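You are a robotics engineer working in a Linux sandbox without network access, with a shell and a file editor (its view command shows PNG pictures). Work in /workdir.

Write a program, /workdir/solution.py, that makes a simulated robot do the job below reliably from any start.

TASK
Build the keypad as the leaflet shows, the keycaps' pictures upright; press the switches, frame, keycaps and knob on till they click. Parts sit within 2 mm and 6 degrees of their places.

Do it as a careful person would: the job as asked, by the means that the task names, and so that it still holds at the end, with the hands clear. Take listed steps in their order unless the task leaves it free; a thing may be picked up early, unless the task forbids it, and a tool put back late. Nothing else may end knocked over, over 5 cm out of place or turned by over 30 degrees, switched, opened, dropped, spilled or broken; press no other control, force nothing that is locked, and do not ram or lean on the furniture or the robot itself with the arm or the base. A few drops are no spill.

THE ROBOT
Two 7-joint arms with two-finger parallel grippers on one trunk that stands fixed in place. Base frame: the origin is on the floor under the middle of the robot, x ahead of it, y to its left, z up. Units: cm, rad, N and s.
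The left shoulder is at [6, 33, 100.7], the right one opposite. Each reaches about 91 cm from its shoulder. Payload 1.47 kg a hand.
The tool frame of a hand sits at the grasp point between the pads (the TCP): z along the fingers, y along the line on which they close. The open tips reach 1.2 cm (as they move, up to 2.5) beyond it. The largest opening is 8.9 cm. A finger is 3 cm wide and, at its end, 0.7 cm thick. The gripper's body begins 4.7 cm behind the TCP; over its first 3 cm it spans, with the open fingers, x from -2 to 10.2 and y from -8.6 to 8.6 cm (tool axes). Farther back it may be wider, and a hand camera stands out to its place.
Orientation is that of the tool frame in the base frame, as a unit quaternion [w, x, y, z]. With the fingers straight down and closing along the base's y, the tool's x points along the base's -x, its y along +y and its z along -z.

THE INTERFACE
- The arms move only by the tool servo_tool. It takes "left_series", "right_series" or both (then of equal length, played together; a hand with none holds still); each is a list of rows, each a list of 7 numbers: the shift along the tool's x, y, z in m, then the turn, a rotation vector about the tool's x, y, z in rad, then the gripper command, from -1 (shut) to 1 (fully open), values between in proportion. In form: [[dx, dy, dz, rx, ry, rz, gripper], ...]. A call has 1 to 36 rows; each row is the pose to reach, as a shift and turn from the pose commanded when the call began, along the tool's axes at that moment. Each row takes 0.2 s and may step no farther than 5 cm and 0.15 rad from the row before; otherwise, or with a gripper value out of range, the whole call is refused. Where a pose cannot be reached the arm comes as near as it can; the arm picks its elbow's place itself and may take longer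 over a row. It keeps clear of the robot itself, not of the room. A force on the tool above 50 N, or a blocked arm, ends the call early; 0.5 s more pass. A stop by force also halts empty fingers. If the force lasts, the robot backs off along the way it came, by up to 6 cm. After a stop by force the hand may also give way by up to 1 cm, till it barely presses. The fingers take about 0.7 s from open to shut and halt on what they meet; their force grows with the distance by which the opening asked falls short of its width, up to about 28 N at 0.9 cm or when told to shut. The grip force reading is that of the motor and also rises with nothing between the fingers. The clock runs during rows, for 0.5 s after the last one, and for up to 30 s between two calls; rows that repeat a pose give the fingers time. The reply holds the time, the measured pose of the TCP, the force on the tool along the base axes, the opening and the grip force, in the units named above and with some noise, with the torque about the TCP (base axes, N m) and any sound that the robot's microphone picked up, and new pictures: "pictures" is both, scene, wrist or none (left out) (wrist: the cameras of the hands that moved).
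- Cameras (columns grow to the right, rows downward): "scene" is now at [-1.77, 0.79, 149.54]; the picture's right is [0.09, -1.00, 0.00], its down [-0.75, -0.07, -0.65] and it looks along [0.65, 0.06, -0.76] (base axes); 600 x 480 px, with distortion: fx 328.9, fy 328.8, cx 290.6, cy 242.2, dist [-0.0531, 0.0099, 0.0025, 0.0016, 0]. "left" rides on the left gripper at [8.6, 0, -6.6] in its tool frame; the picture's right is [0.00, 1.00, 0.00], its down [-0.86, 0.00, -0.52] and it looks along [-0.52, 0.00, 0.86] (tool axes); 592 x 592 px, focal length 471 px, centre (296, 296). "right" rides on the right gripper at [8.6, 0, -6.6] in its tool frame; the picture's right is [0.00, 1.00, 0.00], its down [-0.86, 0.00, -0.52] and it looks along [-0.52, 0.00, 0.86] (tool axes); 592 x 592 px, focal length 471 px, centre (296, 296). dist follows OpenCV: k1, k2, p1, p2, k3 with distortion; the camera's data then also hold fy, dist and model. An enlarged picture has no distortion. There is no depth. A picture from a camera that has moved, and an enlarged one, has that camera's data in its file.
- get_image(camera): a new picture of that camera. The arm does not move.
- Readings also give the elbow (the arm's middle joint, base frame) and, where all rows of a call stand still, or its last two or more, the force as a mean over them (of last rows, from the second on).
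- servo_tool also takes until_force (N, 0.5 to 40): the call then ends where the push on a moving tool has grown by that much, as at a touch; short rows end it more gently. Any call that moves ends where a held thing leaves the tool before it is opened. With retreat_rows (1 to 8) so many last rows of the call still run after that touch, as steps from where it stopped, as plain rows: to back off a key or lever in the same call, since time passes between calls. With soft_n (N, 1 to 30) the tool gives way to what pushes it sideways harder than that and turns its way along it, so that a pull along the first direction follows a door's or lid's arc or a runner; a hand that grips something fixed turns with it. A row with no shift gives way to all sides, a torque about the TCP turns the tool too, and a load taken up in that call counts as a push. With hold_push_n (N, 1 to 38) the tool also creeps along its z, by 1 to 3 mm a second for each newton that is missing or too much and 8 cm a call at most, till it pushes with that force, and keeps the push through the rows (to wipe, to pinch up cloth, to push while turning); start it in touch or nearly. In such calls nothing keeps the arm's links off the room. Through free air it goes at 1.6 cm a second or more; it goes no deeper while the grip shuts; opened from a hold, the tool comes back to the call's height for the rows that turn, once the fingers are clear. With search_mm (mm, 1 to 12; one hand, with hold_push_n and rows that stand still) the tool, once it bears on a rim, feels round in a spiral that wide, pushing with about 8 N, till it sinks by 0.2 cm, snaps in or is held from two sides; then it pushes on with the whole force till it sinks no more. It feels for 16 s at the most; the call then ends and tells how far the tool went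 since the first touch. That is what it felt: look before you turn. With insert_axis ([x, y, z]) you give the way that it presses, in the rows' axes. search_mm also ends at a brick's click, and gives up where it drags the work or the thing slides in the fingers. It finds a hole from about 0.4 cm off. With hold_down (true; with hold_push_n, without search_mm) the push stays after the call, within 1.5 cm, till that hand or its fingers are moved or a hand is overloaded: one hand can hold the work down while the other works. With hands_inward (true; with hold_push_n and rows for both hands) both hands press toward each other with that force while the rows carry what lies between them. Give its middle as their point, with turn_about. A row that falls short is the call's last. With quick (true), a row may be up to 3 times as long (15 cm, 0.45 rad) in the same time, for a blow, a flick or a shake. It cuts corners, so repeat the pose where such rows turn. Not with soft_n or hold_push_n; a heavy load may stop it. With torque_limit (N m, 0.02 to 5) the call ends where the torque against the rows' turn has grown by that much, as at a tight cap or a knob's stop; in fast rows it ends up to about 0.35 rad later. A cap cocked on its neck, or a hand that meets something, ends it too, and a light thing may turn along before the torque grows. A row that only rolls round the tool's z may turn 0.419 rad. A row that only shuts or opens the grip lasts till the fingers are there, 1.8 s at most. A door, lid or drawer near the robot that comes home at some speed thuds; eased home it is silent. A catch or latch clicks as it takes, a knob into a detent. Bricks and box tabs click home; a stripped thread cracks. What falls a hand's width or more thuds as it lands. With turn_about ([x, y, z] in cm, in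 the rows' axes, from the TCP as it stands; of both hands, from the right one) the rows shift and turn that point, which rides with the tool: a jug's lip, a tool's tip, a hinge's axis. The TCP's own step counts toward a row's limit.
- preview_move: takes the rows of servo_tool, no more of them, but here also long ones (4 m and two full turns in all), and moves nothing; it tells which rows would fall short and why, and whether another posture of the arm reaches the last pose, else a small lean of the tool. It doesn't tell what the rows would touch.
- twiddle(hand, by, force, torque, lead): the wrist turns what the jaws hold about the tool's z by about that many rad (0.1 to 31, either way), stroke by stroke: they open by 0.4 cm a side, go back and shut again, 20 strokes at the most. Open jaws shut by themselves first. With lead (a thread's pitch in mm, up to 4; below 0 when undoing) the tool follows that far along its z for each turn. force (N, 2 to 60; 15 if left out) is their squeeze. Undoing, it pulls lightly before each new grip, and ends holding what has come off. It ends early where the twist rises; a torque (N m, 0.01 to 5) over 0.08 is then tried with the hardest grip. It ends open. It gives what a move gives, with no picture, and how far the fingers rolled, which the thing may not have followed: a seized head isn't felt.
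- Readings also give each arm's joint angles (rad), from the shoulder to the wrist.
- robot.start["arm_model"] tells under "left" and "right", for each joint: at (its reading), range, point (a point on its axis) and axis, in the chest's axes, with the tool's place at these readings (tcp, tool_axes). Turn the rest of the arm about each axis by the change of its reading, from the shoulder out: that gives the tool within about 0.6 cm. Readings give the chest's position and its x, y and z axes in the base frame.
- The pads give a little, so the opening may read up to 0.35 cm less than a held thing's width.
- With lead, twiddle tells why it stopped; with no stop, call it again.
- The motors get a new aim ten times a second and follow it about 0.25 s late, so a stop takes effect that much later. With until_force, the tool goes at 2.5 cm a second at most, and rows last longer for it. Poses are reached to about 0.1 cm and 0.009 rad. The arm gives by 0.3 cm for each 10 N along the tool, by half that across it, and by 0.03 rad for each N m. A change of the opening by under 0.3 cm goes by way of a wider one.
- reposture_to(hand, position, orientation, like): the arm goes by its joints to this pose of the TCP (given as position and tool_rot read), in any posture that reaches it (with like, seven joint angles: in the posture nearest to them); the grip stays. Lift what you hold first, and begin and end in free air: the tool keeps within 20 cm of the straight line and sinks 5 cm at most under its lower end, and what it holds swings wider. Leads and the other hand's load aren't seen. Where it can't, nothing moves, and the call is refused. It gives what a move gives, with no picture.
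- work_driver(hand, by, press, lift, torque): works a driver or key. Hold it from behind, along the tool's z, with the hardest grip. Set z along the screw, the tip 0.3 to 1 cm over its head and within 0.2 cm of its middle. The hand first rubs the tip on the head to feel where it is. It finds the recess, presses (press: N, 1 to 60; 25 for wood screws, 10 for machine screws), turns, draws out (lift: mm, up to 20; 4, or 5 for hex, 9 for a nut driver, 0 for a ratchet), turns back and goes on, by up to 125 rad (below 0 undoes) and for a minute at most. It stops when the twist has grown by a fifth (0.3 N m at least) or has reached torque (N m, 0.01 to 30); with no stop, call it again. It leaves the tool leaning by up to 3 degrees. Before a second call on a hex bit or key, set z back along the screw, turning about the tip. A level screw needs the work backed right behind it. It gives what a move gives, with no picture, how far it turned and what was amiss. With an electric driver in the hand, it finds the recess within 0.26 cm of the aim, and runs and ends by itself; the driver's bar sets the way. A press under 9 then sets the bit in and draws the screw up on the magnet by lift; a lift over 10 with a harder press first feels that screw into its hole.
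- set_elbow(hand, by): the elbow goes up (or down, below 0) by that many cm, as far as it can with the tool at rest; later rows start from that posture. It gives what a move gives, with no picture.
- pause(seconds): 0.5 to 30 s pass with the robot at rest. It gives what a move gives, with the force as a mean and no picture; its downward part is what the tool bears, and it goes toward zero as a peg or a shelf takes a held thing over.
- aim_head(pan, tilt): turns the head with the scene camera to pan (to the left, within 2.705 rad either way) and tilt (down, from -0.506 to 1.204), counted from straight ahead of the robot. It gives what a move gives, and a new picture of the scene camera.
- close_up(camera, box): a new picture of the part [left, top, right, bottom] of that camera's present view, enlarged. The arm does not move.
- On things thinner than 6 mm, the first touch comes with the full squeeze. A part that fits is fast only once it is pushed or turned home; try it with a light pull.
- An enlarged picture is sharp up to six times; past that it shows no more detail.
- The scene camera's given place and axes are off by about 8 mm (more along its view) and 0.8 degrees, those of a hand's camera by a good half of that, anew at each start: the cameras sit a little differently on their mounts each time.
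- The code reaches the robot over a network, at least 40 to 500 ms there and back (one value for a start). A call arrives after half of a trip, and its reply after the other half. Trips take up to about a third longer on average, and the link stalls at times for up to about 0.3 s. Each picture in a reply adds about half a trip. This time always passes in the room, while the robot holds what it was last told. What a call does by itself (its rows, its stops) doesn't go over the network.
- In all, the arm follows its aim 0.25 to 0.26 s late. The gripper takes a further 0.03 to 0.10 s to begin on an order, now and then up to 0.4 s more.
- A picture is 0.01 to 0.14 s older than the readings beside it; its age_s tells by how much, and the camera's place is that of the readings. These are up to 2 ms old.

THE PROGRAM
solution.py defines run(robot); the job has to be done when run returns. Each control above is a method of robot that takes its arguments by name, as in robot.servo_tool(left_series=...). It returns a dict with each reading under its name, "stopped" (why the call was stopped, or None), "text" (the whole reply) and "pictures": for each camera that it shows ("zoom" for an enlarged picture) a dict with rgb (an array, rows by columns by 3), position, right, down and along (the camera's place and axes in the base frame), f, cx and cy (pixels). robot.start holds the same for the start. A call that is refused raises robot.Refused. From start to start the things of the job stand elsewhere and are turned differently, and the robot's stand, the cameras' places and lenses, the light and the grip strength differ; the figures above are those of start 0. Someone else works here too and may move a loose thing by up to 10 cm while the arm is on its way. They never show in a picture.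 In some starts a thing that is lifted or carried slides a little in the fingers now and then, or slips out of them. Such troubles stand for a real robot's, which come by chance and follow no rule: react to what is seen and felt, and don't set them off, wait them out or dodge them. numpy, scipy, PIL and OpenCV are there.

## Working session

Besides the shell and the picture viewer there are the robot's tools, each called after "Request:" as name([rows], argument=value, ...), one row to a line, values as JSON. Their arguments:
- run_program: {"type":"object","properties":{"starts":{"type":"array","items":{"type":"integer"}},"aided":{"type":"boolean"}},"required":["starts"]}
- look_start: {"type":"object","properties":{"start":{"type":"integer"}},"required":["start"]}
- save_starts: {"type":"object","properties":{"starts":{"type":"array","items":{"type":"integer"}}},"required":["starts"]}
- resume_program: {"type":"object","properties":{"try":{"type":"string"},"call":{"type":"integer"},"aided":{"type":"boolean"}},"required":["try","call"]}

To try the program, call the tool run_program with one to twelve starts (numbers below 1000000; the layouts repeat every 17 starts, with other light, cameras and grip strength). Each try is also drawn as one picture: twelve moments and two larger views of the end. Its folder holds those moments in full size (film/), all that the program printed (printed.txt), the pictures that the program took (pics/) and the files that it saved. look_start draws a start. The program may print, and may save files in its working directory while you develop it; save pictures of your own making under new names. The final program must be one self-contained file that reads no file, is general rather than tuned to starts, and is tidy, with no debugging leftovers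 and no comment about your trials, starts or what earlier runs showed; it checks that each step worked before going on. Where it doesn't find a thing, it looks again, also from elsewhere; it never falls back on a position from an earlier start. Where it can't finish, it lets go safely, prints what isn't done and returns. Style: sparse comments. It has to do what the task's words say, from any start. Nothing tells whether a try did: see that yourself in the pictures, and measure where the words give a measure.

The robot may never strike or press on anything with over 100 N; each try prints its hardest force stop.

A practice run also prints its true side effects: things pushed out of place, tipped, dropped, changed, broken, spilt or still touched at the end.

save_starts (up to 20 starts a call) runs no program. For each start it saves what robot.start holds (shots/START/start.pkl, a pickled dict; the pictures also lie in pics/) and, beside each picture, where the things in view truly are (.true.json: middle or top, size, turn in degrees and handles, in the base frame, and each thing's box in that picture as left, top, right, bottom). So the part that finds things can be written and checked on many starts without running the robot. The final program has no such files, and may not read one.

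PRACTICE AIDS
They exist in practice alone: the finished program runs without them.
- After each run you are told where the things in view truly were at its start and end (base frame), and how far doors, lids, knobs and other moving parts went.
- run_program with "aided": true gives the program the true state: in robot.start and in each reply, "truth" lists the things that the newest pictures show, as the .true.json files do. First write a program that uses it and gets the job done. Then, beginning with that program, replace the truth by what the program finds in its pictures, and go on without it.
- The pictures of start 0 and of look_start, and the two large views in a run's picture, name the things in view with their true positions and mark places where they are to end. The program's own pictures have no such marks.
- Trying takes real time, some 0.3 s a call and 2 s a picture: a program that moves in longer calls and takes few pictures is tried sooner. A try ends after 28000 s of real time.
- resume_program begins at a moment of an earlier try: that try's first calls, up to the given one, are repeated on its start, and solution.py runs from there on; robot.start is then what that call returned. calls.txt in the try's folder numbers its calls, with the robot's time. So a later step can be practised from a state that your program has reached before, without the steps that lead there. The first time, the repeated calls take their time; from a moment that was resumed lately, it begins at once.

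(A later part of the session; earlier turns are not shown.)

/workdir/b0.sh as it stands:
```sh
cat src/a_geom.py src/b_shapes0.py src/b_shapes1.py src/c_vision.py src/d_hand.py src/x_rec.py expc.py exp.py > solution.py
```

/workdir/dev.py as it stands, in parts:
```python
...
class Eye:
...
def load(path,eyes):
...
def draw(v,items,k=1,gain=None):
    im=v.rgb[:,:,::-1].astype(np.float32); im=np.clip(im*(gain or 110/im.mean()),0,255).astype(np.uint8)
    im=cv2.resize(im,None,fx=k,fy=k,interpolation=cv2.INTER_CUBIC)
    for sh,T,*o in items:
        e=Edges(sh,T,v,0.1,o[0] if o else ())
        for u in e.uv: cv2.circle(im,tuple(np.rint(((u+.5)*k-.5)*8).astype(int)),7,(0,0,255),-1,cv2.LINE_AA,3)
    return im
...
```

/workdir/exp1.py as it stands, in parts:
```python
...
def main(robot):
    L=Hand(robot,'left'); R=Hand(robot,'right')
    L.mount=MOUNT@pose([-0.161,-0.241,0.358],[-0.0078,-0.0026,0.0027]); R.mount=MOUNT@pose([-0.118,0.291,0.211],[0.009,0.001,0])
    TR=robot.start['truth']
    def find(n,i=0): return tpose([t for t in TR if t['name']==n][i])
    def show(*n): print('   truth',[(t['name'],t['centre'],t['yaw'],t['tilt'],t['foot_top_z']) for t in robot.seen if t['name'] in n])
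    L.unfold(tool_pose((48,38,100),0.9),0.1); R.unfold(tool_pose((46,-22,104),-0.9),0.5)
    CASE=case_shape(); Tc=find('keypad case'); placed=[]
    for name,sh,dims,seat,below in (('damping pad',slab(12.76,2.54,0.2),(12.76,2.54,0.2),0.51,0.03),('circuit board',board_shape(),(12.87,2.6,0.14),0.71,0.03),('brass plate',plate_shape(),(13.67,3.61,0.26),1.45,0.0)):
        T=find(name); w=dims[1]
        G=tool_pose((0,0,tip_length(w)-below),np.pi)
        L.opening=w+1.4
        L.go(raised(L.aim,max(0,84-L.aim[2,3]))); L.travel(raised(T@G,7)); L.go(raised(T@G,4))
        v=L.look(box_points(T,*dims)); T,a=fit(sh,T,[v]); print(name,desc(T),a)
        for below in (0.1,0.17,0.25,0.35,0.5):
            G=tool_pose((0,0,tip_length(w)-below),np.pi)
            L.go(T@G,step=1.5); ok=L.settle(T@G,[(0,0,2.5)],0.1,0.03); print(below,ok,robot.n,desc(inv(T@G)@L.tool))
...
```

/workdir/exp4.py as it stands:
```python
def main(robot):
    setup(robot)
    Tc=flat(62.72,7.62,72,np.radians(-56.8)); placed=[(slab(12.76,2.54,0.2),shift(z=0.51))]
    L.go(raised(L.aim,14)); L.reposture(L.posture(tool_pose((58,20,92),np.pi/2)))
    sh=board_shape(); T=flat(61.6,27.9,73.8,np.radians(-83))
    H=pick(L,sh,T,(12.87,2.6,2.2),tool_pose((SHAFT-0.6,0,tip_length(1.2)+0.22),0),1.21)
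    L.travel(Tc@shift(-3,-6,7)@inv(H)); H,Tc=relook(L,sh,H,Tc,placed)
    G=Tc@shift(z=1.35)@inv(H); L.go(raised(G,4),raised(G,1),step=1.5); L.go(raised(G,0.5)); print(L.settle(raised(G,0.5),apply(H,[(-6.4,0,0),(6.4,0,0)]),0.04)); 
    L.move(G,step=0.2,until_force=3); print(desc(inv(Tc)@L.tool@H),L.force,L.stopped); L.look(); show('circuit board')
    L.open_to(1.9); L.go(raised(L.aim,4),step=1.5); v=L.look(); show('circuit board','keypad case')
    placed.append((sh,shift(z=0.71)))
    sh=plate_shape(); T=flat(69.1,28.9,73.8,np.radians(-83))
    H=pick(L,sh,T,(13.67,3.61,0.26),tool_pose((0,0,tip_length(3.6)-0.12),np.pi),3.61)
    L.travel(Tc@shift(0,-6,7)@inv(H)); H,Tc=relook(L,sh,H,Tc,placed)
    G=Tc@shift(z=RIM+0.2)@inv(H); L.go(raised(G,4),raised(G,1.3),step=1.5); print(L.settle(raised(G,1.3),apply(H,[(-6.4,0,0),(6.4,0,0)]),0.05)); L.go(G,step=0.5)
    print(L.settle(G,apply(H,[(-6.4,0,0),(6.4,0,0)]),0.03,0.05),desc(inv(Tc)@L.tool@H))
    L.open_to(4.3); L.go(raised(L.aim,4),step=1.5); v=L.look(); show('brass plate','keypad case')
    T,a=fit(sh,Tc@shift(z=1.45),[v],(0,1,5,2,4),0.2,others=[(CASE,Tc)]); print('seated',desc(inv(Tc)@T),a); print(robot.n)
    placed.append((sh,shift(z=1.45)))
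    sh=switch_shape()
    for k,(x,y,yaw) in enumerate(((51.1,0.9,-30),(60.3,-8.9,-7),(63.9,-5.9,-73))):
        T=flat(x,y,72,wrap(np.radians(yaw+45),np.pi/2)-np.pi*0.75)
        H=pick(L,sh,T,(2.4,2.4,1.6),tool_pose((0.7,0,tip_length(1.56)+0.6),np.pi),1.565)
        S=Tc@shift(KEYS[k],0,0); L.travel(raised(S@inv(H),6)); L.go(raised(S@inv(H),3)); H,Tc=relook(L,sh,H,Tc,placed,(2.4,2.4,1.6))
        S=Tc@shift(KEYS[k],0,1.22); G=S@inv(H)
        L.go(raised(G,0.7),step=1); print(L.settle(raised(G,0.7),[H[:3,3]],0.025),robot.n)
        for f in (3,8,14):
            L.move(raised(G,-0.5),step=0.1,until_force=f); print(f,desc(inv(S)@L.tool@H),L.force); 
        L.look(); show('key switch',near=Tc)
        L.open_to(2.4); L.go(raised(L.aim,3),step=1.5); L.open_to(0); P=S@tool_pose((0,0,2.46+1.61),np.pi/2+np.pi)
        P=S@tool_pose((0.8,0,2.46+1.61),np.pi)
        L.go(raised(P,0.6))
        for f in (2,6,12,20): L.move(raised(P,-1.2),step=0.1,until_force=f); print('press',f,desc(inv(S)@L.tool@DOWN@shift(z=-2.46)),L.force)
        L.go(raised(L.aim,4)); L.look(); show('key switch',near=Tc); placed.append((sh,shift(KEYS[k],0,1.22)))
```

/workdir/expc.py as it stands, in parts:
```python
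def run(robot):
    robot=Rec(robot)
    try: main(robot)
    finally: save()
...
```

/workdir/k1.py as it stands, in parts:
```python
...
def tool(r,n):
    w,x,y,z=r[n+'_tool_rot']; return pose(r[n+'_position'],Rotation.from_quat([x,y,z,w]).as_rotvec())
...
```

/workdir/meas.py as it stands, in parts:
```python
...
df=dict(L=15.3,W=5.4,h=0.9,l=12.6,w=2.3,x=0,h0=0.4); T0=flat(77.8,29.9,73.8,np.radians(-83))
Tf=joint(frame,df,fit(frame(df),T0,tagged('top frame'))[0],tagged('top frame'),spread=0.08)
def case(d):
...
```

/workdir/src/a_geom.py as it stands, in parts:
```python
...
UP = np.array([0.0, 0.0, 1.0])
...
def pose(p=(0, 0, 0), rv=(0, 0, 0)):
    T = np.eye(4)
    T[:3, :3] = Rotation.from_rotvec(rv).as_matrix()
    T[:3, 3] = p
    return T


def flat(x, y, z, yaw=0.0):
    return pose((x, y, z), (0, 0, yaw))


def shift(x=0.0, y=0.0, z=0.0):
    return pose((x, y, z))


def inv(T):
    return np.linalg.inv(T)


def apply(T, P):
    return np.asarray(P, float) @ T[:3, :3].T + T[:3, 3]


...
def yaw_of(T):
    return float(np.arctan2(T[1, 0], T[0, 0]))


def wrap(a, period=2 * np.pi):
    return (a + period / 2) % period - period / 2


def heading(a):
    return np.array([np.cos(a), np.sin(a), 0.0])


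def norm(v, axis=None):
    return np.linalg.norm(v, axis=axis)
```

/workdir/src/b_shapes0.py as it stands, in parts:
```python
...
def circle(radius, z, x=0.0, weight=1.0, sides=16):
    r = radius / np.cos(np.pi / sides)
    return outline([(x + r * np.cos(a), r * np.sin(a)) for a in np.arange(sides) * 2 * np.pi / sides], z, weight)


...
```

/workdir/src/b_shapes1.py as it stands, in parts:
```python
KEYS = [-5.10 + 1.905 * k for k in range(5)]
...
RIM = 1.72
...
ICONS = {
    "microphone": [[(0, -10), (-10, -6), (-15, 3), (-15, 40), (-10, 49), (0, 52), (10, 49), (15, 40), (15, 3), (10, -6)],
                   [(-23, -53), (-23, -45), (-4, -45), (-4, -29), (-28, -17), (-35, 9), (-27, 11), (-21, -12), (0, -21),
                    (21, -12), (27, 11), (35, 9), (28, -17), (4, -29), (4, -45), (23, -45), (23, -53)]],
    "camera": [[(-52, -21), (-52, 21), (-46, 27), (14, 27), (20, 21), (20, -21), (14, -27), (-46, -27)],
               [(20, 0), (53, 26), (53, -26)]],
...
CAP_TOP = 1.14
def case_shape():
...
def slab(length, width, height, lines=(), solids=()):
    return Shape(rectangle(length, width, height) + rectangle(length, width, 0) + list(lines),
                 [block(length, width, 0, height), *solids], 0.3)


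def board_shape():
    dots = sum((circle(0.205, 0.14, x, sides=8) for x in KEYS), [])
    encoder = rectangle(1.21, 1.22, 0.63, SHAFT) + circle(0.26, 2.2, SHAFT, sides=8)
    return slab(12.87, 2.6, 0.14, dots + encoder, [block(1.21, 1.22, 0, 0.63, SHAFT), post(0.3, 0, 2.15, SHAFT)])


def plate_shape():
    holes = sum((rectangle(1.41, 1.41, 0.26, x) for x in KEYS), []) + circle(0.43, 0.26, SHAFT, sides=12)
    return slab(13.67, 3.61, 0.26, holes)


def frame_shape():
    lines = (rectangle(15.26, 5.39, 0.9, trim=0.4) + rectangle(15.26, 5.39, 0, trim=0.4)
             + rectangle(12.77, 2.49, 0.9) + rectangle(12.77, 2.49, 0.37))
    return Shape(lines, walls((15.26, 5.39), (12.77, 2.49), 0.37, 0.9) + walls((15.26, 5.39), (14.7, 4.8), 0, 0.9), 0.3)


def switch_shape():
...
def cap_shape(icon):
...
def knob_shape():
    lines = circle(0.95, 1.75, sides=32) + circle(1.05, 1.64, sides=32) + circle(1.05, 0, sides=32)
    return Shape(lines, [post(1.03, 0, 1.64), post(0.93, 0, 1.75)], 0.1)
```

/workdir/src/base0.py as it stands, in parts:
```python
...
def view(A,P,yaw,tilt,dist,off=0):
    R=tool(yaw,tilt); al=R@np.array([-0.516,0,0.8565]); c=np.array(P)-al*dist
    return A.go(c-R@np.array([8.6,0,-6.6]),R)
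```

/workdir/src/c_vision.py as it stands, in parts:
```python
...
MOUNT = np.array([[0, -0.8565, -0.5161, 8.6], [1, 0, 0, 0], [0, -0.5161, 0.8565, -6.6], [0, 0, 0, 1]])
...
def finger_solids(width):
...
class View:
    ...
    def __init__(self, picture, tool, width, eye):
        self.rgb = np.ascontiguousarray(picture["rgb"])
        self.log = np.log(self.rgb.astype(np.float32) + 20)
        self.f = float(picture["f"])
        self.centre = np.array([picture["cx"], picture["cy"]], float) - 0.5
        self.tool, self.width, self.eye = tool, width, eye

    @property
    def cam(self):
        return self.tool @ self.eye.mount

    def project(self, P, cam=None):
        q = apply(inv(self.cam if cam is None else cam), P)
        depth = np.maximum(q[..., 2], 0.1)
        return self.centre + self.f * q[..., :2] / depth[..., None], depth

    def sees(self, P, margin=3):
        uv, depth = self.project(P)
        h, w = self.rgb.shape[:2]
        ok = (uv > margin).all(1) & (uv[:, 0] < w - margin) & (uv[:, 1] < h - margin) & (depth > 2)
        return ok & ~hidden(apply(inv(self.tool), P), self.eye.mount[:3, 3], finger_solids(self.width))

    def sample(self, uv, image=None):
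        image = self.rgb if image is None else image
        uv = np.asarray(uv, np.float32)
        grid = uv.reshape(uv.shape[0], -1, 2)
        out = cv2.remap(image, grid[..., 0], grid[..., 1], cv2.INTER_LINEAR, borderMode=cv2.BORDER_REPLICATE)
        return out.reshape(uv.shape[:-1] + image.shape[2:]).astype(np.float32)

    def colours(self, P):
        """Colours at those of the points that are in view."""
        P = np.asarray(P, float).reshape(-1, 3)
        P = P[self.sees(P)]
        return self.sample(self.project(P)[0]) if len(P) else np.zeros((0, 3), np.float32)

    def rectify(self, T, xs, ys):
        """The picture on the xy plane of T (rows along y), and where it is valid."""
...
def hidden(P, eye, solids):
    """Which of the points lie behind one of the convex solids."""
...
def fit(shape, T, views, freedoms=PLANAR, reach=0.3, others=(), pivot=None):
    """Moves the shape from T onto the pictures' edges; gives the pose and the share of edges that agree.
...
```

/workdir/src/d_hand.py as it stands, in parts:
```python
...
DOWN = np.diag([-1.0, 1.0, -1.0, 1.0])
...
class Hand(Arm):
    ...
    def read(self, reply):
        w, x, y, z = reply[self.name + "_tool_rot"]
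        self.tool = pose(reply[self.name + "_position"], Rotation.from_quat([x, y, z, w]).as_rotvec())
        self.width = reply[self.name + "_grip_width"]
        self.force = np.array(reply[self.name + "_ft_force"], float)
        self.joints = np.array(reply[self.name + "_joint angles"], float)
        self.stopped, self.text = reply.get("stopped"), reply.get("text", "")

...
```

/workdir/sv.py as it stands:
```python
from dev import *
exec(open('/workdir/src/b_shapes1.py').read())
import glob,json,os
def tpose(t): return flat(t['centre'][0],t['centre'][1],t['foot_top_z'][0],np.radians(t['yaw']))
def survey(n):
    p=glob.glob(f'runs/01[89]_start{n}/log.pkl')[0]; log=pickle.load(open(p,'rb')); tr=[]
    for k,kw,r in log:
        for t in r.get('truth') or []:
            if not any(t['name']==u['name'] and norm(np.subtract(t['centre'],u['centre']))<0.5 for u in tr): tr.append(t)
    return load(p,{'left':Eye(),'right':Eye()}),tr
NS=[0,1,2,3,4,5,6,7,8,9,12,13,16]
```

View /workdir/v/a.png

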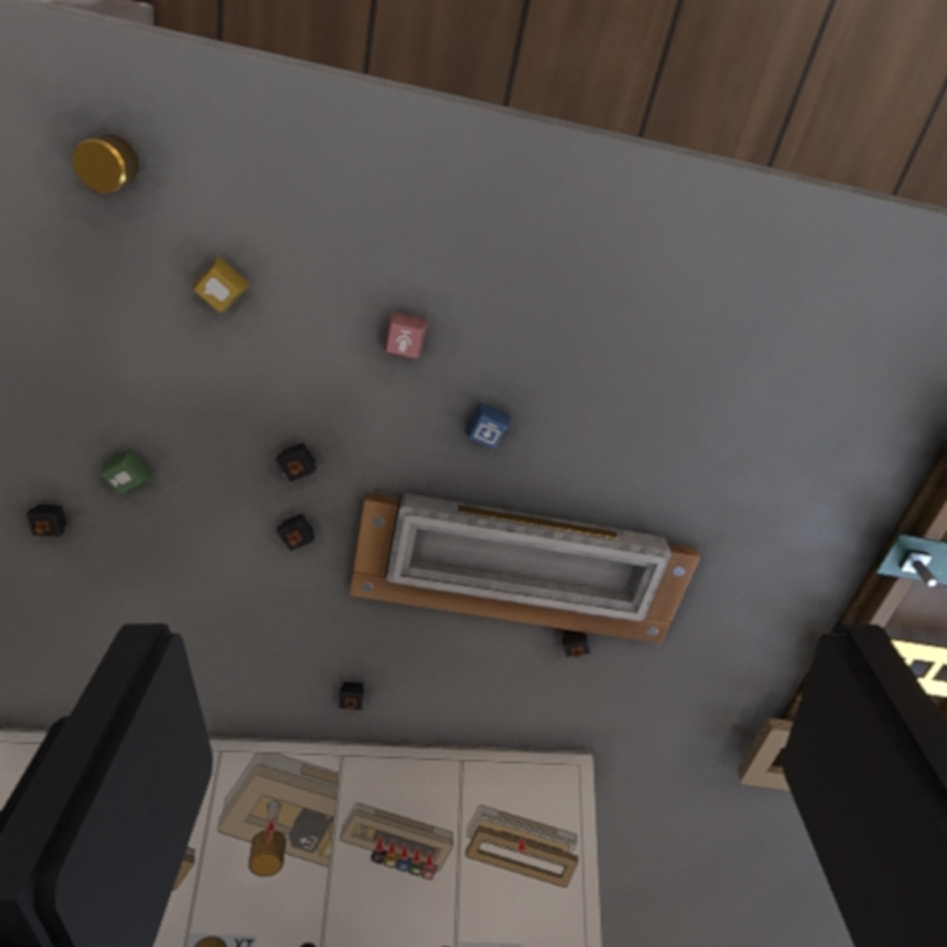

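```bash
cd /workdir
python3 - <<'E'
s=open('src/c_vision.py').read()
s=s.replace('''        self.tool, self.width, self.eye = tool, width, eye

''','''        self.tool, self.width, self.eye = tool, width, eye
        pixels = self.log[::4, ::4].reshape(-1, 3)
        plain = pixels[(np.ptp(pixels, axis=1) < 0.25) & (pixels[:, 1] > 4.1)]
        self.grey = np.median(plain if len(plain) > 50 else pixels, axis=0)

''')
s=s.replace('''    def sees(self, P, margin=3):''','''    def onto(self, P, z):
        """Where the points seem to lie on the level plane at z."""
        eye = self.cam[:3, 3]
        return eye + (P - eye) * (z - eye[2]) / (P[..., 2:] - eye[2])

    def sees(self, P, margin=3):''')
s=s.replace('''    def colours(self, P):
        """Colours at those of the points that are in view."""
        P = np.asarray(P, float).reshape(-1, 3)
        P = P[self.sees(P)]
        return self.sample(self.project(P)[0]) if len(P) else np.zeros((0, 3), np.float32)
''','''    def tint(self, P):
        """Lightness, redness and yellowness at the points, against the table's grey; None if few are in view."""
        seen = self.sees(P)
        if seen.mean() < 0.3:
            return None
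        return tints(np.median(self.sample(self.project(P[seen])[0], self.log), axis=0) - self.grey)
''')
s=s.replace('''        uv, depth = self.project(P)
        shrink = self.f / np.median(depth) * (xs[1] - xs[0])
        image = cv2.GaussianBlur(self.rgb, (0, 0), 0.4 * shrink) if shrink > 1.3 else self.rgb
        return self.sample(uv, image), self.sees(P.reshape(-1, 3), 1).reshape(X.shape)
''','''        uv, depth = self.project(P)
        valid = self.sees(P.reshape(-1, 3), 1).reshape(X.shape)
        shrink = self.f / np.median(depth[valid]) * (xs[1] - xs[0]) if valid.any() else 0
        image = cv2.GaussianBlur(self.log, (0, 0), 0.4 * shrink) if shrink > 1.3 else self.log
        return self.sample(uv, image), valid


def tints(log):
    return np.stack([log[..., 1], log[..., 0] - log[..., 1], log[..., 1] - log[..., 2]], -1)
''')
s=s.replace('''        return ok & ~hidden(apply(inv(self.tool), P), self.eye.mount[:3, 3], finger_solids(self.width))''','''        ok[ok] = ~hidden(apply(inv(self.tool), P[ok]), self.eye.mount[:3, 3], finger_solids(self.width))
        return ok''')
open('src/c_vision.py','w').write(s)
E
cat > src/e_find.py <<'E'
# ---------------------------------------------------------------- finding things

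TABLE, RACK = 72.0, 73.8


class Part:
    """A part of the keypad; at is its pose as last seen, and it looks the same after a turn by period."""

    def __init__(self, name, shape, size, period, face=None, tint=None):
        self.name, self.shape, self.size, self.period = name, shape, size, period
        self.face, self.tint = face, tint
        self.long = size[0] > 5
        self.at = None

    def corners(self, T, margin=0.0):
        length, width, height = self.size
        return apply(T, list(itertools.product((-length / 2 - margin, length / 2 + margin),
                                               (-width / 2 - margin, width / 2 + margin), (0, height))))


def long_part(name, shape, size, period, y, z, tint):
    face = np.array([(x, s * y, z) for x in np.linspace(-5.5, 4, 9) for s in (-1, 1)])
    return Part(name, shape, size, period, face, np.array(tint))


def make_parts():
    parts = [long_part("case", case_shape(), (15.11, 5.2, RIM), np.pi, 2.08, RIM, (0.25, 0, 0)),
             long_part("pad", slab(12.76, 2.54, 0.2), (12.76, 2.54, 0.2), np.pi, 0.5, 0.2, (-0.56, -0.02, -0.05)),
             long_part("board", board_shape(), (12.87, 2.6, 2.2), 2 * np.pi, 0.9, 0.14, (-0.1, -0.35, 0.17)),
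             long_part("plate", plate_shape(), (13.67, 3.61, 0.26), 2 * np.pi, 1.25, 0.26, (0.2, 0.12, 0.42)),
             long_part("frame", frame_shape(), (15.26, 5.39, 0.9), np.pi, 2.0, 0.9, (0.2, 0.08, 0.12))]
    parts += [Part("switch", switch_shape(), (1.565, 1.565, 1.61), np.pi / 2) for _ in KEYS]
    parts += [Part(icon, cap_shape(icon), (1.85, 1.85, CAP_TOP), 2 * np.pi) for icon in ICONS]
    return parts + [Part("knob", knob_shape(), (2.1, 2.1, 1.75), 0)]


def peaks(score, count, radius, floor=0.0):
    """The highest separate maxima, as (row, column)."""
    score, found = score.astype(np.float32), []
    while len(found) < count and score.max() > floor:
        row, column = np.unravel_index(score.argmax(), score.shape)
        found.append((row, column))
        cv2.circle(score, (int(column), int(row)), int(radius), float(floor), -1)
    return found


def search(part, view, centre, span, top, count=1):
    """Likely poses of the part standing level within span of the centre, from the directions of edges."""
    shape, cell = part.shape, 0.16 if part.long else 0.05
    xs = np.arange(-span - 1.5 * shape.radius, span + 1.5 * shape.radius, cell)
    image, valid = view.rectify(shift(*centre + top * UP), xs, xs)
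    image = cv2.GaussianBlur(image, (0, 0), 0.6 if part.long else 1.0)
    gx, gy = (cv2.Sobel(image, cv2.CV_32F, a, 1 - a) / 8 for a in (1, 0))
    xx, yy, xy = (gx * gx).sum(2), (gy * gy).sum(2), (gx * gy).sum(2)
    maps = [cv2.GaussianBlur(m / (xx + yy + 0.001) * valid, (0, 0), 0.8) for m in (yy - xx, -2 * xy)]
    half = int(2.2 * shape.radius / cell) if not part.long else int(1.3 * shape.radius / cell)
    best, turn = np.full(valid.shape, -1, np.float32), np.zeros(valid.shape)
    for yaw in np.arange(0, max(part.period, 0.01), 1.8 * cell / shape.radius if part.long else 0.1):
        T = flat(*centre, yaw)
        keep = ~hidden(shape.points, apply(inv(T), view.cam[:3, 3]), shape.solids)
        P, Q = (view.onto(apply(T, shape.points[keep] + d * shape.tangents[keep]), centre[2] + top) for d in (0, 0.01))
        angle, weight = 2 * np.arctan2(*(Q - P).T[1::-1]), shape.weights[keep] / shape.weights[keep].sum()
        columns, rows = np.clip(np.rint((P - centre)[:, :2] / cell).astype(int) + half, 0, 2 * half).T
        score = 0
        for m, value in zip(maps, (np.cos(angle), np.sin(angle))):
            kernel = np.zeros((2 * half + 1,) * 2, np.float32)
            np.add.at(kernel, (rows, columns), weight * value)
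            score = score + cv2.filter2D(m, -1, kernel, borderType=cv2.BORDER_CONSTANT)
        turn[score > best], best = yaw, np.maximum(best, score)
    best[np.hypot(*np.meshgrid(xs, xs)) > span] = -1
    return [flat(*centre + (xs[c], xs[r], 0), turn[r, c]) for r, c in peaks(best, count, 0.8 / cell, 0.05)]


def find_long(part, view, centre, span, levels):
    """The best match of a long part in the view, by edges and colour: its pose and a score up to 1."""
    found = [(None, 0.0)]
    for z in levels:
        for T in search(part, view, np.r_[centre[:2], z], span, part.face[0, 2], 6):
            tint = view.tint(apply(T, part.face))
            if tint is None:
                continue
            likeness = np.exp(-0.5 * (((tint - part.tint) / (0.6, 0.2, 0.25)) ** 2).sum())
            if likeness > 0.3:
                T, agree = fit(part.shape, T, [view])
                found.append((T, agree * likeness * view.sees(apply(T, part.shape.points)).mean()))
    return max(found, key=lambda f: f[1])


def icon_template(icon, yaw, cell):
    image, fine = np.zeros((2 * int(0.66 / cell) * 4 + 4,) * 2, np.float32), cell / 4
    turn = flat(0, 0, 0, yaw)[:2, :2]
    cv2.fillPoly(image, [np.rint(np.array(c) @ turn.T / 100 / fine + len(image) / 2 - 0.5).astype(np.int32) for c in ICONS[icon]], 1)
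    return cv2.GaussianBlur(cv2.resize(image, None, fx=0.25, fy=0.25, interpolation=cv2.INTER_AREA), (0, 0), 0.7)


def read_icon(view, centre, span, icons=tuple(ICONS)):
    """The keycap picture that fits best near the centre: its name, the cap's pose and the correlation."""
    cell = 0.04
    xs = np.arange(-span - 0.7, span + 0.7, cell)
    image = view.rectify(shift(*centre + CAP_TOP * UP), xs, xs)[0]
    white = np.exp(image - view.grey).min(2).astype(np.float32)
    found = []
    for icon, yaw in itertools.product(icons, np.arange(60) * np.pi / 30):
        template = icon_template(icon, yaw, cell)
        _, score, _, (column, row) = cv2.minMaxLoc(cv2.matchTemplate(white, template, cv2.TM_CCOEFF_NORMED))
        half = len(template) // 2
        found.append((icon, flat(*centre + (xs[column + half], xs[row + half], 0), yaw), score))
    return max(found, key=lambda f: f[2])


def is_wood(tint):
    return (tint[..., 1] > 0.1) & (tint[..., 2] > 0.08) & (tint[..., 2] < 0.7)


def silhouette(view, part, z, origin, cell, margin):
    corners = view.onto(part.corners(part.at, margin), z)
    return cv2.convexHull(np.rint((corners - origin)[:, :2] / cell).astype(np.int32))


def standouts(view, centre, span, known):
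    """Small things that stand out from the table, away from the known parts: (place, score)."""
    cell, origin = 0.2, np.r_[centre[:2] - span, TABLE + 0.8]
    xs = np.arange(0, 2 * span, cell)
    image, valid = view.rectify(shift(*origin), xs, xs)
    image = np.where(valid[..., None], image - view.grey, 0)
    ground = cv2.medianBlur(np.clip(image * 100 + 128, 0, 255).astype(np.uint8), 31).astype(np.float32) / 100 - 1.28
    odd = np.minimum(1, norm(tints(image - ground) / (0.55, 0.3, 0.3), 2)).astype(np.float32)
    odd[is_wood(tints(image))] = 0
    for part in known:
        cv2.fillConvexPoly(odd, silhouette(view, part, origin[2], origin, cell, 0.4), 0)
    radius = np.hypot(*np.mgrid[-14:15, -14:15]) * cell
    disc, ring = radius < 0.9, (radius > 1.8) & (radius < 2.7)
    score = cv2.filter2D(odd, -1, disc / disc.sum() - ring / ring.sum())
    score *= np.exp(-0.5 * ((tints(ground) / (0.5, 0.15, 0.15)) ** 2).sum(2))
    score *= cv2.erode(valid.astype(np.uint8), disc.astype(np.uint8), iterations=2)
    score = cv2.GaussianBlur(score, (0, 0), 1.5)
    return [(np.r_[origin[:2] + (xs[c], xs[r]), TABLE], score[r, c]) for r, c in peaks(score, 25, 2 / cell, 0.2)]


E
cat > t1.py <<'E'
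from sv import *
import time
exec(open('src/e_find.py').read())
NM={'case':'keypad case','pad':'damping pad','board':'circuit board','plate':'brass plate','frame':'top frame'}
for n in map(int,sys.argv[1:]) if sys.argv[1:] else NS:
    vs,tr=survey(n); P=make_parts(); t0=time.time(); out=[]
    for p in P[:5]:
        t=tpose([t for t in tr if t['name']==NM[p.name]][0]); rs=[]
        for v in vs:
            c=v.tool[:3,3]+15*heading(yaw_of(v.tool@DOWN if 0 else v.tool)+np.pi)
            rs.append(find_long(p,v,c,32,[TABLE if p.name=='case' else RACK]))
        good=[s for T,s in rs if T is not None and norm((T-t)[:2,3])<1.5 and abs(wrap(yaw_of(T)-yaw_of(t),p.period))<0.1]
        bad=[s for T,s in rs if T is not None and s not in good]
        p.at=max(rs,key=lambda r:r[1])[0]; out.append(f"{p.name} {max(good+[0]):.2f}/{max(bad+[0]):.2f}")
    t1=time.time(); sm=[t for t in tr if t['name'] in('key switch','keycap','volume knob')]; best=np.zeros(len(sm)); err=best.copy(); fal=[]
    for v in vs:
        for p,s in standouts(v,v.tool[:3,3],50,P[:5]):
            d=[norm(np.subtract(t['centre'][:2],p[:2])) for t in sm]; k=np.argmin(d)
            if d[k]<1.5:
                if s>best[k]: best[k]=s; err[k]=d[k]
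            elif min(np.hypot(p[0]-6,p[1]-33),np.hypot(p[0]-6,p[1]+33))<90: fal.append((round(float(s),2),*p[:2].round().astype(int).tolist()))
    print(n,*out,'| small',len(sm),np.sort(best)[:3],err.max().round(1),len(fal),sorted(fal)[::-1][:4],round(t1-t0),round(time.time()-t1))
E
export OMP_NUM_THREADS=1; python3 t1.py
```

```text
Still running in the background as job /tmp/bash_jobs.1000/df733a1751d7 (pid 3066).
```

```bash
cat /tmp/bash_jobs.1000/df733a1751d7/stdout /tmp/bash_jobs.1000/df733a1751d7/stderr; top -bn1 | head -12
```

```text
top - 17:32:03 up  1:40,  0 users,  load average: 1.25, 1.00, 0.63
Tasks: 75 total, 2 running, 73 sleep, 0 d-sleep, 0 stopped, 0 zombie
%Cpu(s): 50.0 us,  2.4 sy,  0.0 ni, 45.2 id,  2.4 wa,  0.0 hi,  0.0 si,  0.0 st 
MiB Mem :   3987.2 total,   3534.3 free,    429.4 used,    241.9 buff/cache     
MiB Swap:      0.0 total,      0.0 free,      0.0 used.   3557.8 avail Mem 

  PID USER      PR  NI    VIRT    RES    SHR S  %CPU  %MEM     TIME+ COMMAND
 3072 agent     20   0  552120 165880  55424 R  98.2   4.1   9:44.08 python3.13
  434 root      20   0   20268  14528   5544 S   4.9   0.4   0:36.81 python3.13
    1 root      10 -10   62588  11704   9208 S   0.0   0.3   0:20.85 process_a+
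    2 root      20   0       0      0      0 S   0.0   0.0   0:00.00 kthreadd
    3 root      20   0       0      0      0 S   0.0   0.0   0:00.00 pool_work+
```

```bash
kill -- -$(cat /tmp/bash_jobs.1000/df733a1751d7/pid); cd /workdir; export OMP_NUM_THREADS=1; timeout 300 python3 -m cProfile -s tottime t1.py 0 | head -24
```

```text
(no output)
```

```bash
cd /workdir; export OMP_NUM_THREADS=1; cat > t2.py <<'E'
from sv import *
import time,cProfile
exec(open('src/e_find.py').read())
vs,tr=survey(0); P=make_parts(); v=vs[0]
c=v.tool[:3,3]+15*heading(yaw_of(v.tool)+np.pi)
cProfile.run('print(find_long(P[0],v,c,32,[TABLE]))',sort='tottime')
E
timeout 200 python3 t2.py | head -24
```

```text
(array([[-0.555, -0.832,  0.   , 62.317],
       [ 0.832, -0.555,  0.   ,  7.103],
       [ 0.   ,  0.   ,  1.   , 72.   ],
       [ 0.   ,  0.   ,  0.   ,  1.   ]]), np.float64(0.7642477745939129))
         41992 function calls (41972 primitive calls) in 12.003 seconds

   Ordered by: internal time

   ncalls  tottime  percall  cumtime  percall filename:lineno(function)
      166    9.535    0.057    9.535    0.057 {filter2D}
      144    0.639    0.004    1.032    0.007 <string>:85(hidden)
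     3774    0.543    0.000    0.543    0.000 {method 'reduce' of 'numpy.ufunc' objects}
        6    0.223    0.037    0.926    0.154 <string>:149(fit)
      631    0.187    0.000    0.188    0.000 <string>:38(apply)
        1    0.187    0.187   11.030   11.030 <string>:47(search)
       24    0.129    0.005    0.551    0.023 <string>:101(__init__)
      164    0.090    0.001    0.137    0.001 <string>:39(project)
       31    0.058    0.002    0.058    0.002 {remap}
        1    0.047    0.047    0.047    0.047 _shape_base_impl.py:676(dstack)
      633    0.030    0.000    0.030    0.000 {method 'astype' of 'numpy.ndarray' objects}
      233    0.026    0.000    0.029    0.000 _methods.py:98(_clip)
       72    0.026    0.000    0.038    0.001 <string>:132(match)
      166    0.022    0.000    0.022    0.000 {method 'at' of 'numpy.ufunc' objects}
       24    0.020    0.001    0.020    0.001 {built-in method scipy.ndimage._nd_image.correlate1d}Traceback (most recent call last):
  File "/workdir/t2.py", line 6, in <module>
    cProfile.run('print(find_long(P[0],v,c,32,[TABLE]))',sort='tottime')
    ~~~~~~~~~~~~^^^^^^^^^^^^^^^^^^^^^^^^^^^^^^^^^^^^^^^^^^^^^^^^^^^^^^^^
    return _pyprofile._Utils(Profile).run(statement, filename, sort)
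           ~~~~~~~~~~~~~~~~~~~~~~~~~~~~~~^^^^^^^^^^^^^^^^^^^^^^^^^^^
    self._show(prof, filename, sort)
    ~~~~~~~~~~^^^^^^^^^^^^^^^^^^^^^^
    prof.print_stats(sort)
    ~~~~~~~~~~~~~~~~^^^^^^
    pstats.Stats(self).strip_dirs().sort_stats(*sort).print_stats()
    ~~~~~~~~~~~~~~~~~~~~~~~~~~~~~~~~~~~~~~~~~~~~~~~~~~~~~~~~~~~~~^^
    self.print_line(func)
    ~~~~~~~~~~~~~~~^^^^^^
    print(f8(tt), end=' ', file=self.stream)
    ~~~~~^^^^^^^^^^^^^^^^^^^^^^^^^^^^^^^^^^^
BrokenPipeError: [Errno 32] Broken pipe
```

```bash
cd /workdir; export OMP_NUM_THREADS=1; python3 - <<'E'
s=open('src/e_find.py').read()
a=s.index('def search('); b=s.index('def icon_template')
s=s[:a]+'''def search(part, view, centre, span, top, count=1):
    """Likely poses of the part standing level within span of the centre, from the directions of edges."""
    shape, cell = part.shape, 0.2 if part.long else 0.05
    n, half = 2 * int(span / cell) + 1, int((1.3 if part.long else 2.5) * shape.radius / cell)
    xs = (np.arange(n + 2 * half) - n // 2 - half) * cell
    image, valid = view.rectify(shift(*centre + top * UP), xs, xs)
    smooth = cv2.GaussianBlur(image, (0, 0), 0.5 if part.long else 1.0)
    gx, gy = (cv2.Sobel(smooth, cv2.CV_32F, a, 1 - a) / 8 for a in (1, 0))
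    xx, yy, xy = (gx * gx).sum(2), (gy * gy).sum(2), (gx * gy).sum(2)
    c, s = (cv2.GaussianBlur(m / (xx + yy + 0.001) * valid, (0, 0), 0.7) for m in (yy - xx, -2 * xy))
    maps = [(c * np.cos(a) + s * np.sin(a)).astype(np.float32) for a in np.arange(16) * np.pi / 8]
    colour = (part.likeness(tints(image - view.grey)) * valid).astype(np.float32) if part.long else None

    def shifted(layers, P):
        total = np.zeros((n, n), np.float32)
        for layer, (x, y) in zip(layers, np.clip(np.rint((P - centre)[:, :2] / cell).astype(int) + half, 0, 2 * half)):
            total += layer[y:y + n, x:x + n]
        return total / len(P)

    best, turn = np.zeros((n, n), np.float32), np.zeros((n, n))
    for yaw in np.arange(0, max(part.period, 0.01), 0.05 if part.long else 0.1):
        T = flat(*centre, yaw)
        weights = np.cumsum(shape.weights * ~hidden(shape.points, apply(inv(T), view.cam[:3, 3]), shape.solids))
        k = np.searchsorted(weights, np.linspace(0.005, 0.995, 100) * weights[-1])
        P, Q = (view.onto(apply(T, shape.points[k] + d * shape.tangents[k]), centre[2] + top) for d in (0, 0.01))
        score = shifted([maps[a] for a in np.rint(np.arctan2(*(Q - P).T[1::-1]) * 16 / np.pi).astype(int) % 16], P)
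        if part.long:
            score *= shifted(itertools.repeat(colour), apply(T, part.face))
        turn[score > best], best = yaw, np.maximum(best, score)
    return [flat(*centre + (xs[c + half], xs[r + half], 0), turn[r, c]) for r, c in peaks(best, count, 0.8 / cell, 0.1)]


def find_long(part, view, centre, span, levels):
    """The best match of a long part in the view, by edges and colour: its pose and a score up to 1."""
    found = [(None, 0.0)]
    for z in levels:
        for T in search(part, view, np.r_[centre[:2], z], span, part.face[0, 2], 2):
            for flip in (0, np.pi) if part.period > 4 else (0,):
                found.append(part.refit(T @ flat(0, 0, 0, flip), view))
    return max(found, key=lambda f: f[1])


'''+s[b:]
s=s.replace('''(0, height))))

''','''(0, height))))

    def likeness(self, tint):
        return np.exp(-0.5 * (((tint - self.tint) / (0.5, 0.2, 0.25)) ** 2).sum(-1))

    def refit(self, T, view, reach=0.3):
        """The pose fitted to the view, and how well edges and colour agree."""
        T, score = fit(self.shape, T, [view], reach=reach)
        if self.long:
            tint = view.tint(apply(T, self.face))
            score *= 0 if tint is None else self.likeness(tint) * view.sees(apply(T, self.shape.points)).mean()
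        return T, score

''',1)
open('src/e_find.py','w').write(s)
E
timeout 500 python3 -u t1.py 0 1 3 12
```

```text
0 case 0.73/0.20 pad 0.87/0.56 board 0.70/0.00 plate 0.72/0.24 frame 0.00/0.55 | small 11 [0.    0.394 0.637] 0.5 45 [(0.41, 56, -47), (0.4, 70, 22), (0.33, 95, -23), (0.33, 87, -20)] 37 2
1 case 0.74/0.30 pad 0.86/0.53 board 0.81/0.00 plate 0.61/0.46 frame 0.76/0.46 | small 11 [0.    0.406 0.644] 1.5 26 [(0.6, 85, -1), (0.54, 73, 11), (0.48, 37, -34), (0.44, 71, -31)] 30 2
3 case 0.75/0.00 pad 0.87/0.49 board 0.88/0.30 plate 0.61/0.27 frame 0.73/0.45 | small 11 [0.309 0.406 0.629] 1.2 81 [(0.56, 56, -24), (0.53, 72, -38), (0.5, 62, -29), (0.46, 41, -26)] 30 2
12 case 0.85/0.18 pad 0.86/0.53 board 0.79/0.10 plate 0.49/0.26 frame 0.00/0.60 | small 11 [0.    0.444 0.537] 1.1 29 [(0.56, 72, 17), (0.36, 56, -51), (0.35, 56, 17), (0.33, 55, 18)] 29 2
```

```bash
cd /workdir; export OMP_NUM_THREADS=1; cat > t2.py <<'E'
from sv import *
exec(open('src/e_find.py').read())
ims=[]
for n,ks in ((0,(0,5)),(12,(0,5)),(1,(0,5))):
  vs,tr=survey(n); P=make_parts()
  for k in ks:
    v=vs[k]; c=v.tool[:3,3]+15*heading(yaw_of(v.tool)+np.pi); it=[]
    for p in P[:5]:
        T,s=find_long(p,v,c,32,[TABLE if p.name=='case' else RACK]); p.at=T
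        if T is not None: it.append((p.shape,T))
        print(n,k,p.name,None if T is None else T[:2,3].round(1),round(s,2),end=' | ')
    print()
    im=draw(v,it)
    for p,s in standouts(v,v.tool[:3,3],50,[p for p in P[:5] if p.at is not None]):
        u=v.project(p[None]+[0,0,.8])[0][0].astype(int); cv2.circle(im,tuple(u),14,(0,255,255),1); cv2.putText(im,f'{s:.2f}',(u[0]+14,u[1]),0,0.4,(0,255,255))
    ims.append(im)
cv2.imwrite('v/a.png',np.vstack([np.hstack(ims[::2]),np.hstack(ims[1::2])]))
E
timeout 400 python3 t2.py
```

```text
0 0 case [62.6  7.9] 0.66 | 0 0 pad [62.3  7.7] 0.31 | 0 0 board None 0.0 | 0 0 plate [95.1 -0.4] 0.2 | 0 0 frame [62.3  6.6] 0.42 | 
0 5 case [63.   7.3] 0.73 | 0 5 pad [54.5 27.5] 0.87 | 0 5 board [61.5 28.3] 0.7 | 0 5 plate [69.2 29.3] 0.72 | 0 5 frame [62.  7.] 0.55 | 
12 0 case [69.8 -0.8] 0.82 | 12 0 pad [69.4 -0.9] 0.53 | 12 0 board [69.4 -0.8] 0.1 | 12 0 plate [ 92.7 -10.7] 0.26 | 12 0 frame [68.8 -1.3] 0.6 | 
12 5 case [69.7 -1. ] 0.85 | 12 5 pad [57.6 24.2] 0.86 | 12 5 board [64.6 24.2] 0.79 | 12 5 plate [72.1 24.3] 0.49 | 12 5 frame [68.9 -0.8] 0.46 | 
1 0 case [69.6 -5.8] 0.71 | 1 0 pad [56.7 18.5] 0.75 | 1 0 board [63.8 18.7] 0.58 | 1 0 plate [71.5 17.5] 0.46 | 1 0 frame [80.4 19.1] 0.76 | 
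1 5 case [69.9 -6.5] 0.58 | 1 5 pad [57.  17.8] 0.86 | 1 5 board [64.2 18. ] 0.81 | 1 5 plate [71.8 18.3] 0.61 | 1 5 frame [69.1 -5.5] 0.41 | 
```

View /workdir/v/a.png

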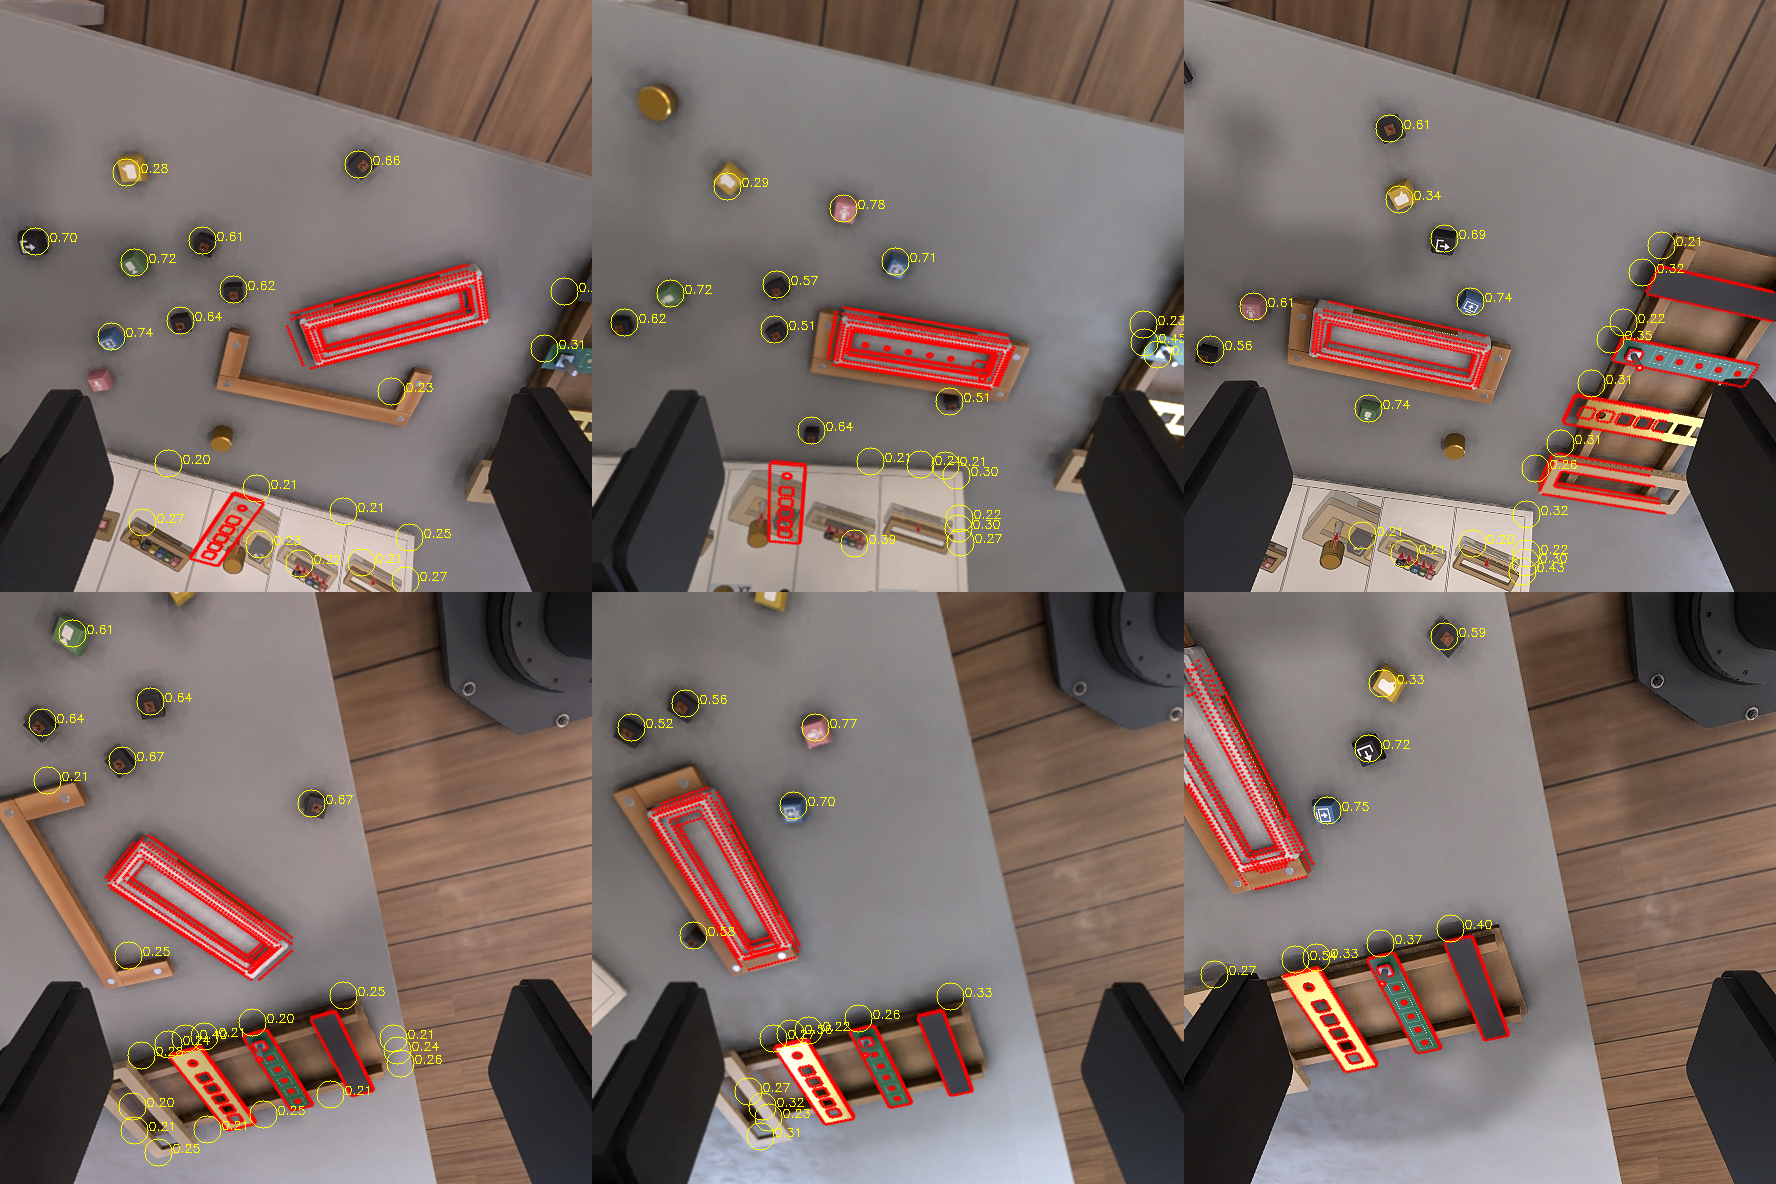

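```bash
cd /workdir; export OMP_NUM_THREADS=1; cat > t2.py <<'E'
from sv import *
exec(open('src/e_find.py').read())
E=Eye(); E.mount=MOUNT@pose([-0.161,-0.241,0.358],[-0.0078,-0.0026,0.0027]); F=Eye(); F.mount=MOUNT@pose([-0.118,0.291,0.211],[0.009,0.001,0])
vs=load('runs/005_start0/log.pkl',{'left':E,'right':F})+load('runs/004_start0/log.pkl',{'left':E,'right':F})
Tc=flat(62.72,7.62,72,np.radians(-56.8)); ims=[]
for v in vs:
    c=apply(inv(Tc),v.cam[:3,3])
    if c[1]<-6 and v.sees(apply(Tc,[(-5,-2.6,.3),(5,-2.6,.3)])).all():
        im,ok=v.rectify(Tc@pose((0,-2.6,0),(np.pi/2,0,0)),np.arange(-8,8,0.01),np.arange(-.3,1.7,0.01))
        im=np.clip((np.exp(im)-20)*1.8,0,255).astype(np.uint8)[::-1,:,::-1].copy()
        for z in (0,.5,1): im[int((1.7-z)*100),:60]=(0,0,255)
        ims.append(im); print(c,[v.tint(apply(Tc,[(x,-2.6,z) for x in np.linspace(-3,3,7)])).round(2) for z in(.2,.35,.5,.8)])
cv2.imwrite('v/a.png',np.vstack(ims[:4]))
print([ (v.tag) for v in vs][:80])
E
python3 t2.py; grep -n "heard" runs/017_start0/printed.txt | head -3; python3 - <<'E'
import pickle
L=pickle.load(open('/workdir/runs/017_start0/log.pkl','rb'))
for k,kw,r in L:
    if r.get('heard'): print({a:b for a,b in r.items() if a not in('truth','pictures','text')}); print(r['text']); break
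s=pickle.load(open('/workdir/shots/0/start.pkl','rb')); print(s['arm_model']['left']['range'], {k:v for k,v in s['pictures']['left'].items() if k!='rgb'})
E
```

```text
[  0.226 -10.436  17.564] [array([-0.3 ,  0.01,  0.03], dtype=float32), array([-0.38,  0.06,  0.09], dtype=float32), array([-0.61,  0.15,  0.4 ], dtype=float32), array([-0.51,  0.17,  0.47], dtype=float32)]
[ -0.006 -17.347  10.164] [array([-0.34,  0.02,  0.03], dtype=float32), array([-0.26,  0.04,  0.06], dtype=float32), array([-0.46,  0.2 ,  0.58], dtype=float32), array([-0.41,  0.2 ,  0.61], dtype=float32)]
['damping pad', 'circuit board', 'circuit board', 'brass plate', 'top frame', 'damping pad', 'circuit board', 'circuit board', 'brass plate', 'top frame', 'damping pad', 'circuit board', 'circuit board', 'brass plate', 'top frame', 'damping pad', 'circuit board', 'circuit board', 'brass plate', 'top frame', 'keypad case', 'keypad case', 'keypad case', 'keypad case', 'keypad case', 'keypad case', 'keypad case', 'keypad case', 'keypad case', 'keypad case', 'keypad case', 'keypad case', 'keypad case', 'keypad case', 'keypad case', 'keypad case', 'keypad case', None, None, None, 'cap0', 'cap0', 'cap1', 'cap1', 'cap2', 'cap2', 'cap3', 'cap3', 'cap4', 'cap4', 'switch', 'cap1', 'switch', 'cap1', 'switch', 'cap1', 'switch', 'cap1', 'switch', 'cap1', 'switch', 'cap1', 'switch', 'cap1', 'switch', 'cap1', 'switch', 'cap1', None, None, None, None, None, None, None, None, None, None, None, None]
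25:   # 79 servo_tool heard: snap
40:   # 121 servo_tool heard: snap
{'stopped': None, 'time_s': 183.0, 'left_position': [60.31, 11.24, 76.35], 'left_tool_rot': [-0.016, 0.876, -0.481, -0.03], 'left_ft_force': [-2.6, -1.3, 10.5], 'left_mean force': [-3.44, -1.24, 11.04], 'left_ft_torque': [-0.01, 0.14, 0.02], 'left_grip_width': 1.57, 'left_grip_force': 16.4, 'left_joint angles': [1.11, 0.972, -0.939, 1.618, 0.822, 1.065, -1.082], 'left_elbow': [21.28, 11.69, 114.85], 'right_position': [45.96, -21.94, 103.96], 'right_tool_rot': [-0.002, 0.435, 0.9, -0.001], 'right_ft_force': [0.8, -0.2, -0.9], 'right_mean force': [-0.2, 0.27, 0.46], 'right_ft_torque': [-0.01, -0.03, -0.03], 'right_grip_width': 8.88, 'right_grip_force': 0.1, 'right_joint angles': [2.166, 0.485, -2.121, 2.039, 0.415, 1.393, -2.332], 'right_elbow': [3.41, -21.02, 127.78], "left joints allow a turn about the tool's z of": [2.967, -4.189], 'chest position': [-0.04, -0.01, 100.7], 'chest axes': [[1.0, 0.0, 0.0003], [0.0, 1.0, 0.0001], [-0.0003, -0.0001, 1.0]], 'head pan, tilt': [0.094, 0.857], 'heard': 'snap'}
time_s: 183.0
left_position: [60.31, 11.24, 76.35]
left_tool_rot: [-0.016, 0.876, -0.481, -0.03]
left_ft_force: [-2.6, -1.3, 10.5]
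left_mean force: [-3.44, -1.24, 11.04]
left_ft_torque: [-0.01, 0.14, 0.02]
left_grip_width: 1.57
left_grip_force: 16.4
left_joint angles: [1.11, 0.972, -0.939, 1.618, 0.822, 1.065, -1.082]
left_elbow: [21.28, 11.69, 114.85]
right_position: [45.96, -21.94, 103.96]
right_tool_rot: [-0.002, 0.435, 0.9, -0.001]
right_ft_force: [0.8, -0.2, -0.9]
right_mean force: [-0.2, 0.27, 0.46]
right_ft_torque: [-0.01, -0.03, -0.03]
right_grip_width: 8.88
right_grip_force: 0.1
right_joint angles: [2.166, 0.485, -2.121, 2.039, 0.415, 1.393, -2.332]
right_elbow: [3.41, -21.02, 127.78]
left joints allow a turn about the tool's z of: [2.967, -4.189]
chest position: [-0.04, -0.01, 100.7]
chest axes: [[1.0, 0.0, 0.0003], [0.0, 1.0, 0.0001], [-0.0003, -0.0001, 1.0]]
head pan, tilt: [0.094, 0.857]
heard: snap
[[-3.05433, 3.05433], [-2.02458, 2.05949], [-3.05433, 3.05433], [-0.05236, 3.15905], [-3.05433, 3.05433], [-1.65806, 3.10669], [-3.05433, 3.05433]] {'position': array([ 32.23,  21.95, 113.63]), 'right': array([-1.9e-03,  1.0e+00,  4.0e-04]), 'down': array([0.8568, 0.0014, 0.5157]), 'along': array([ 0.5157,  0.0014, -0.8568]), 'f': 471.2, 'cx': 296.0, 'cy': 296.0, 'age_s': 0.086}
```

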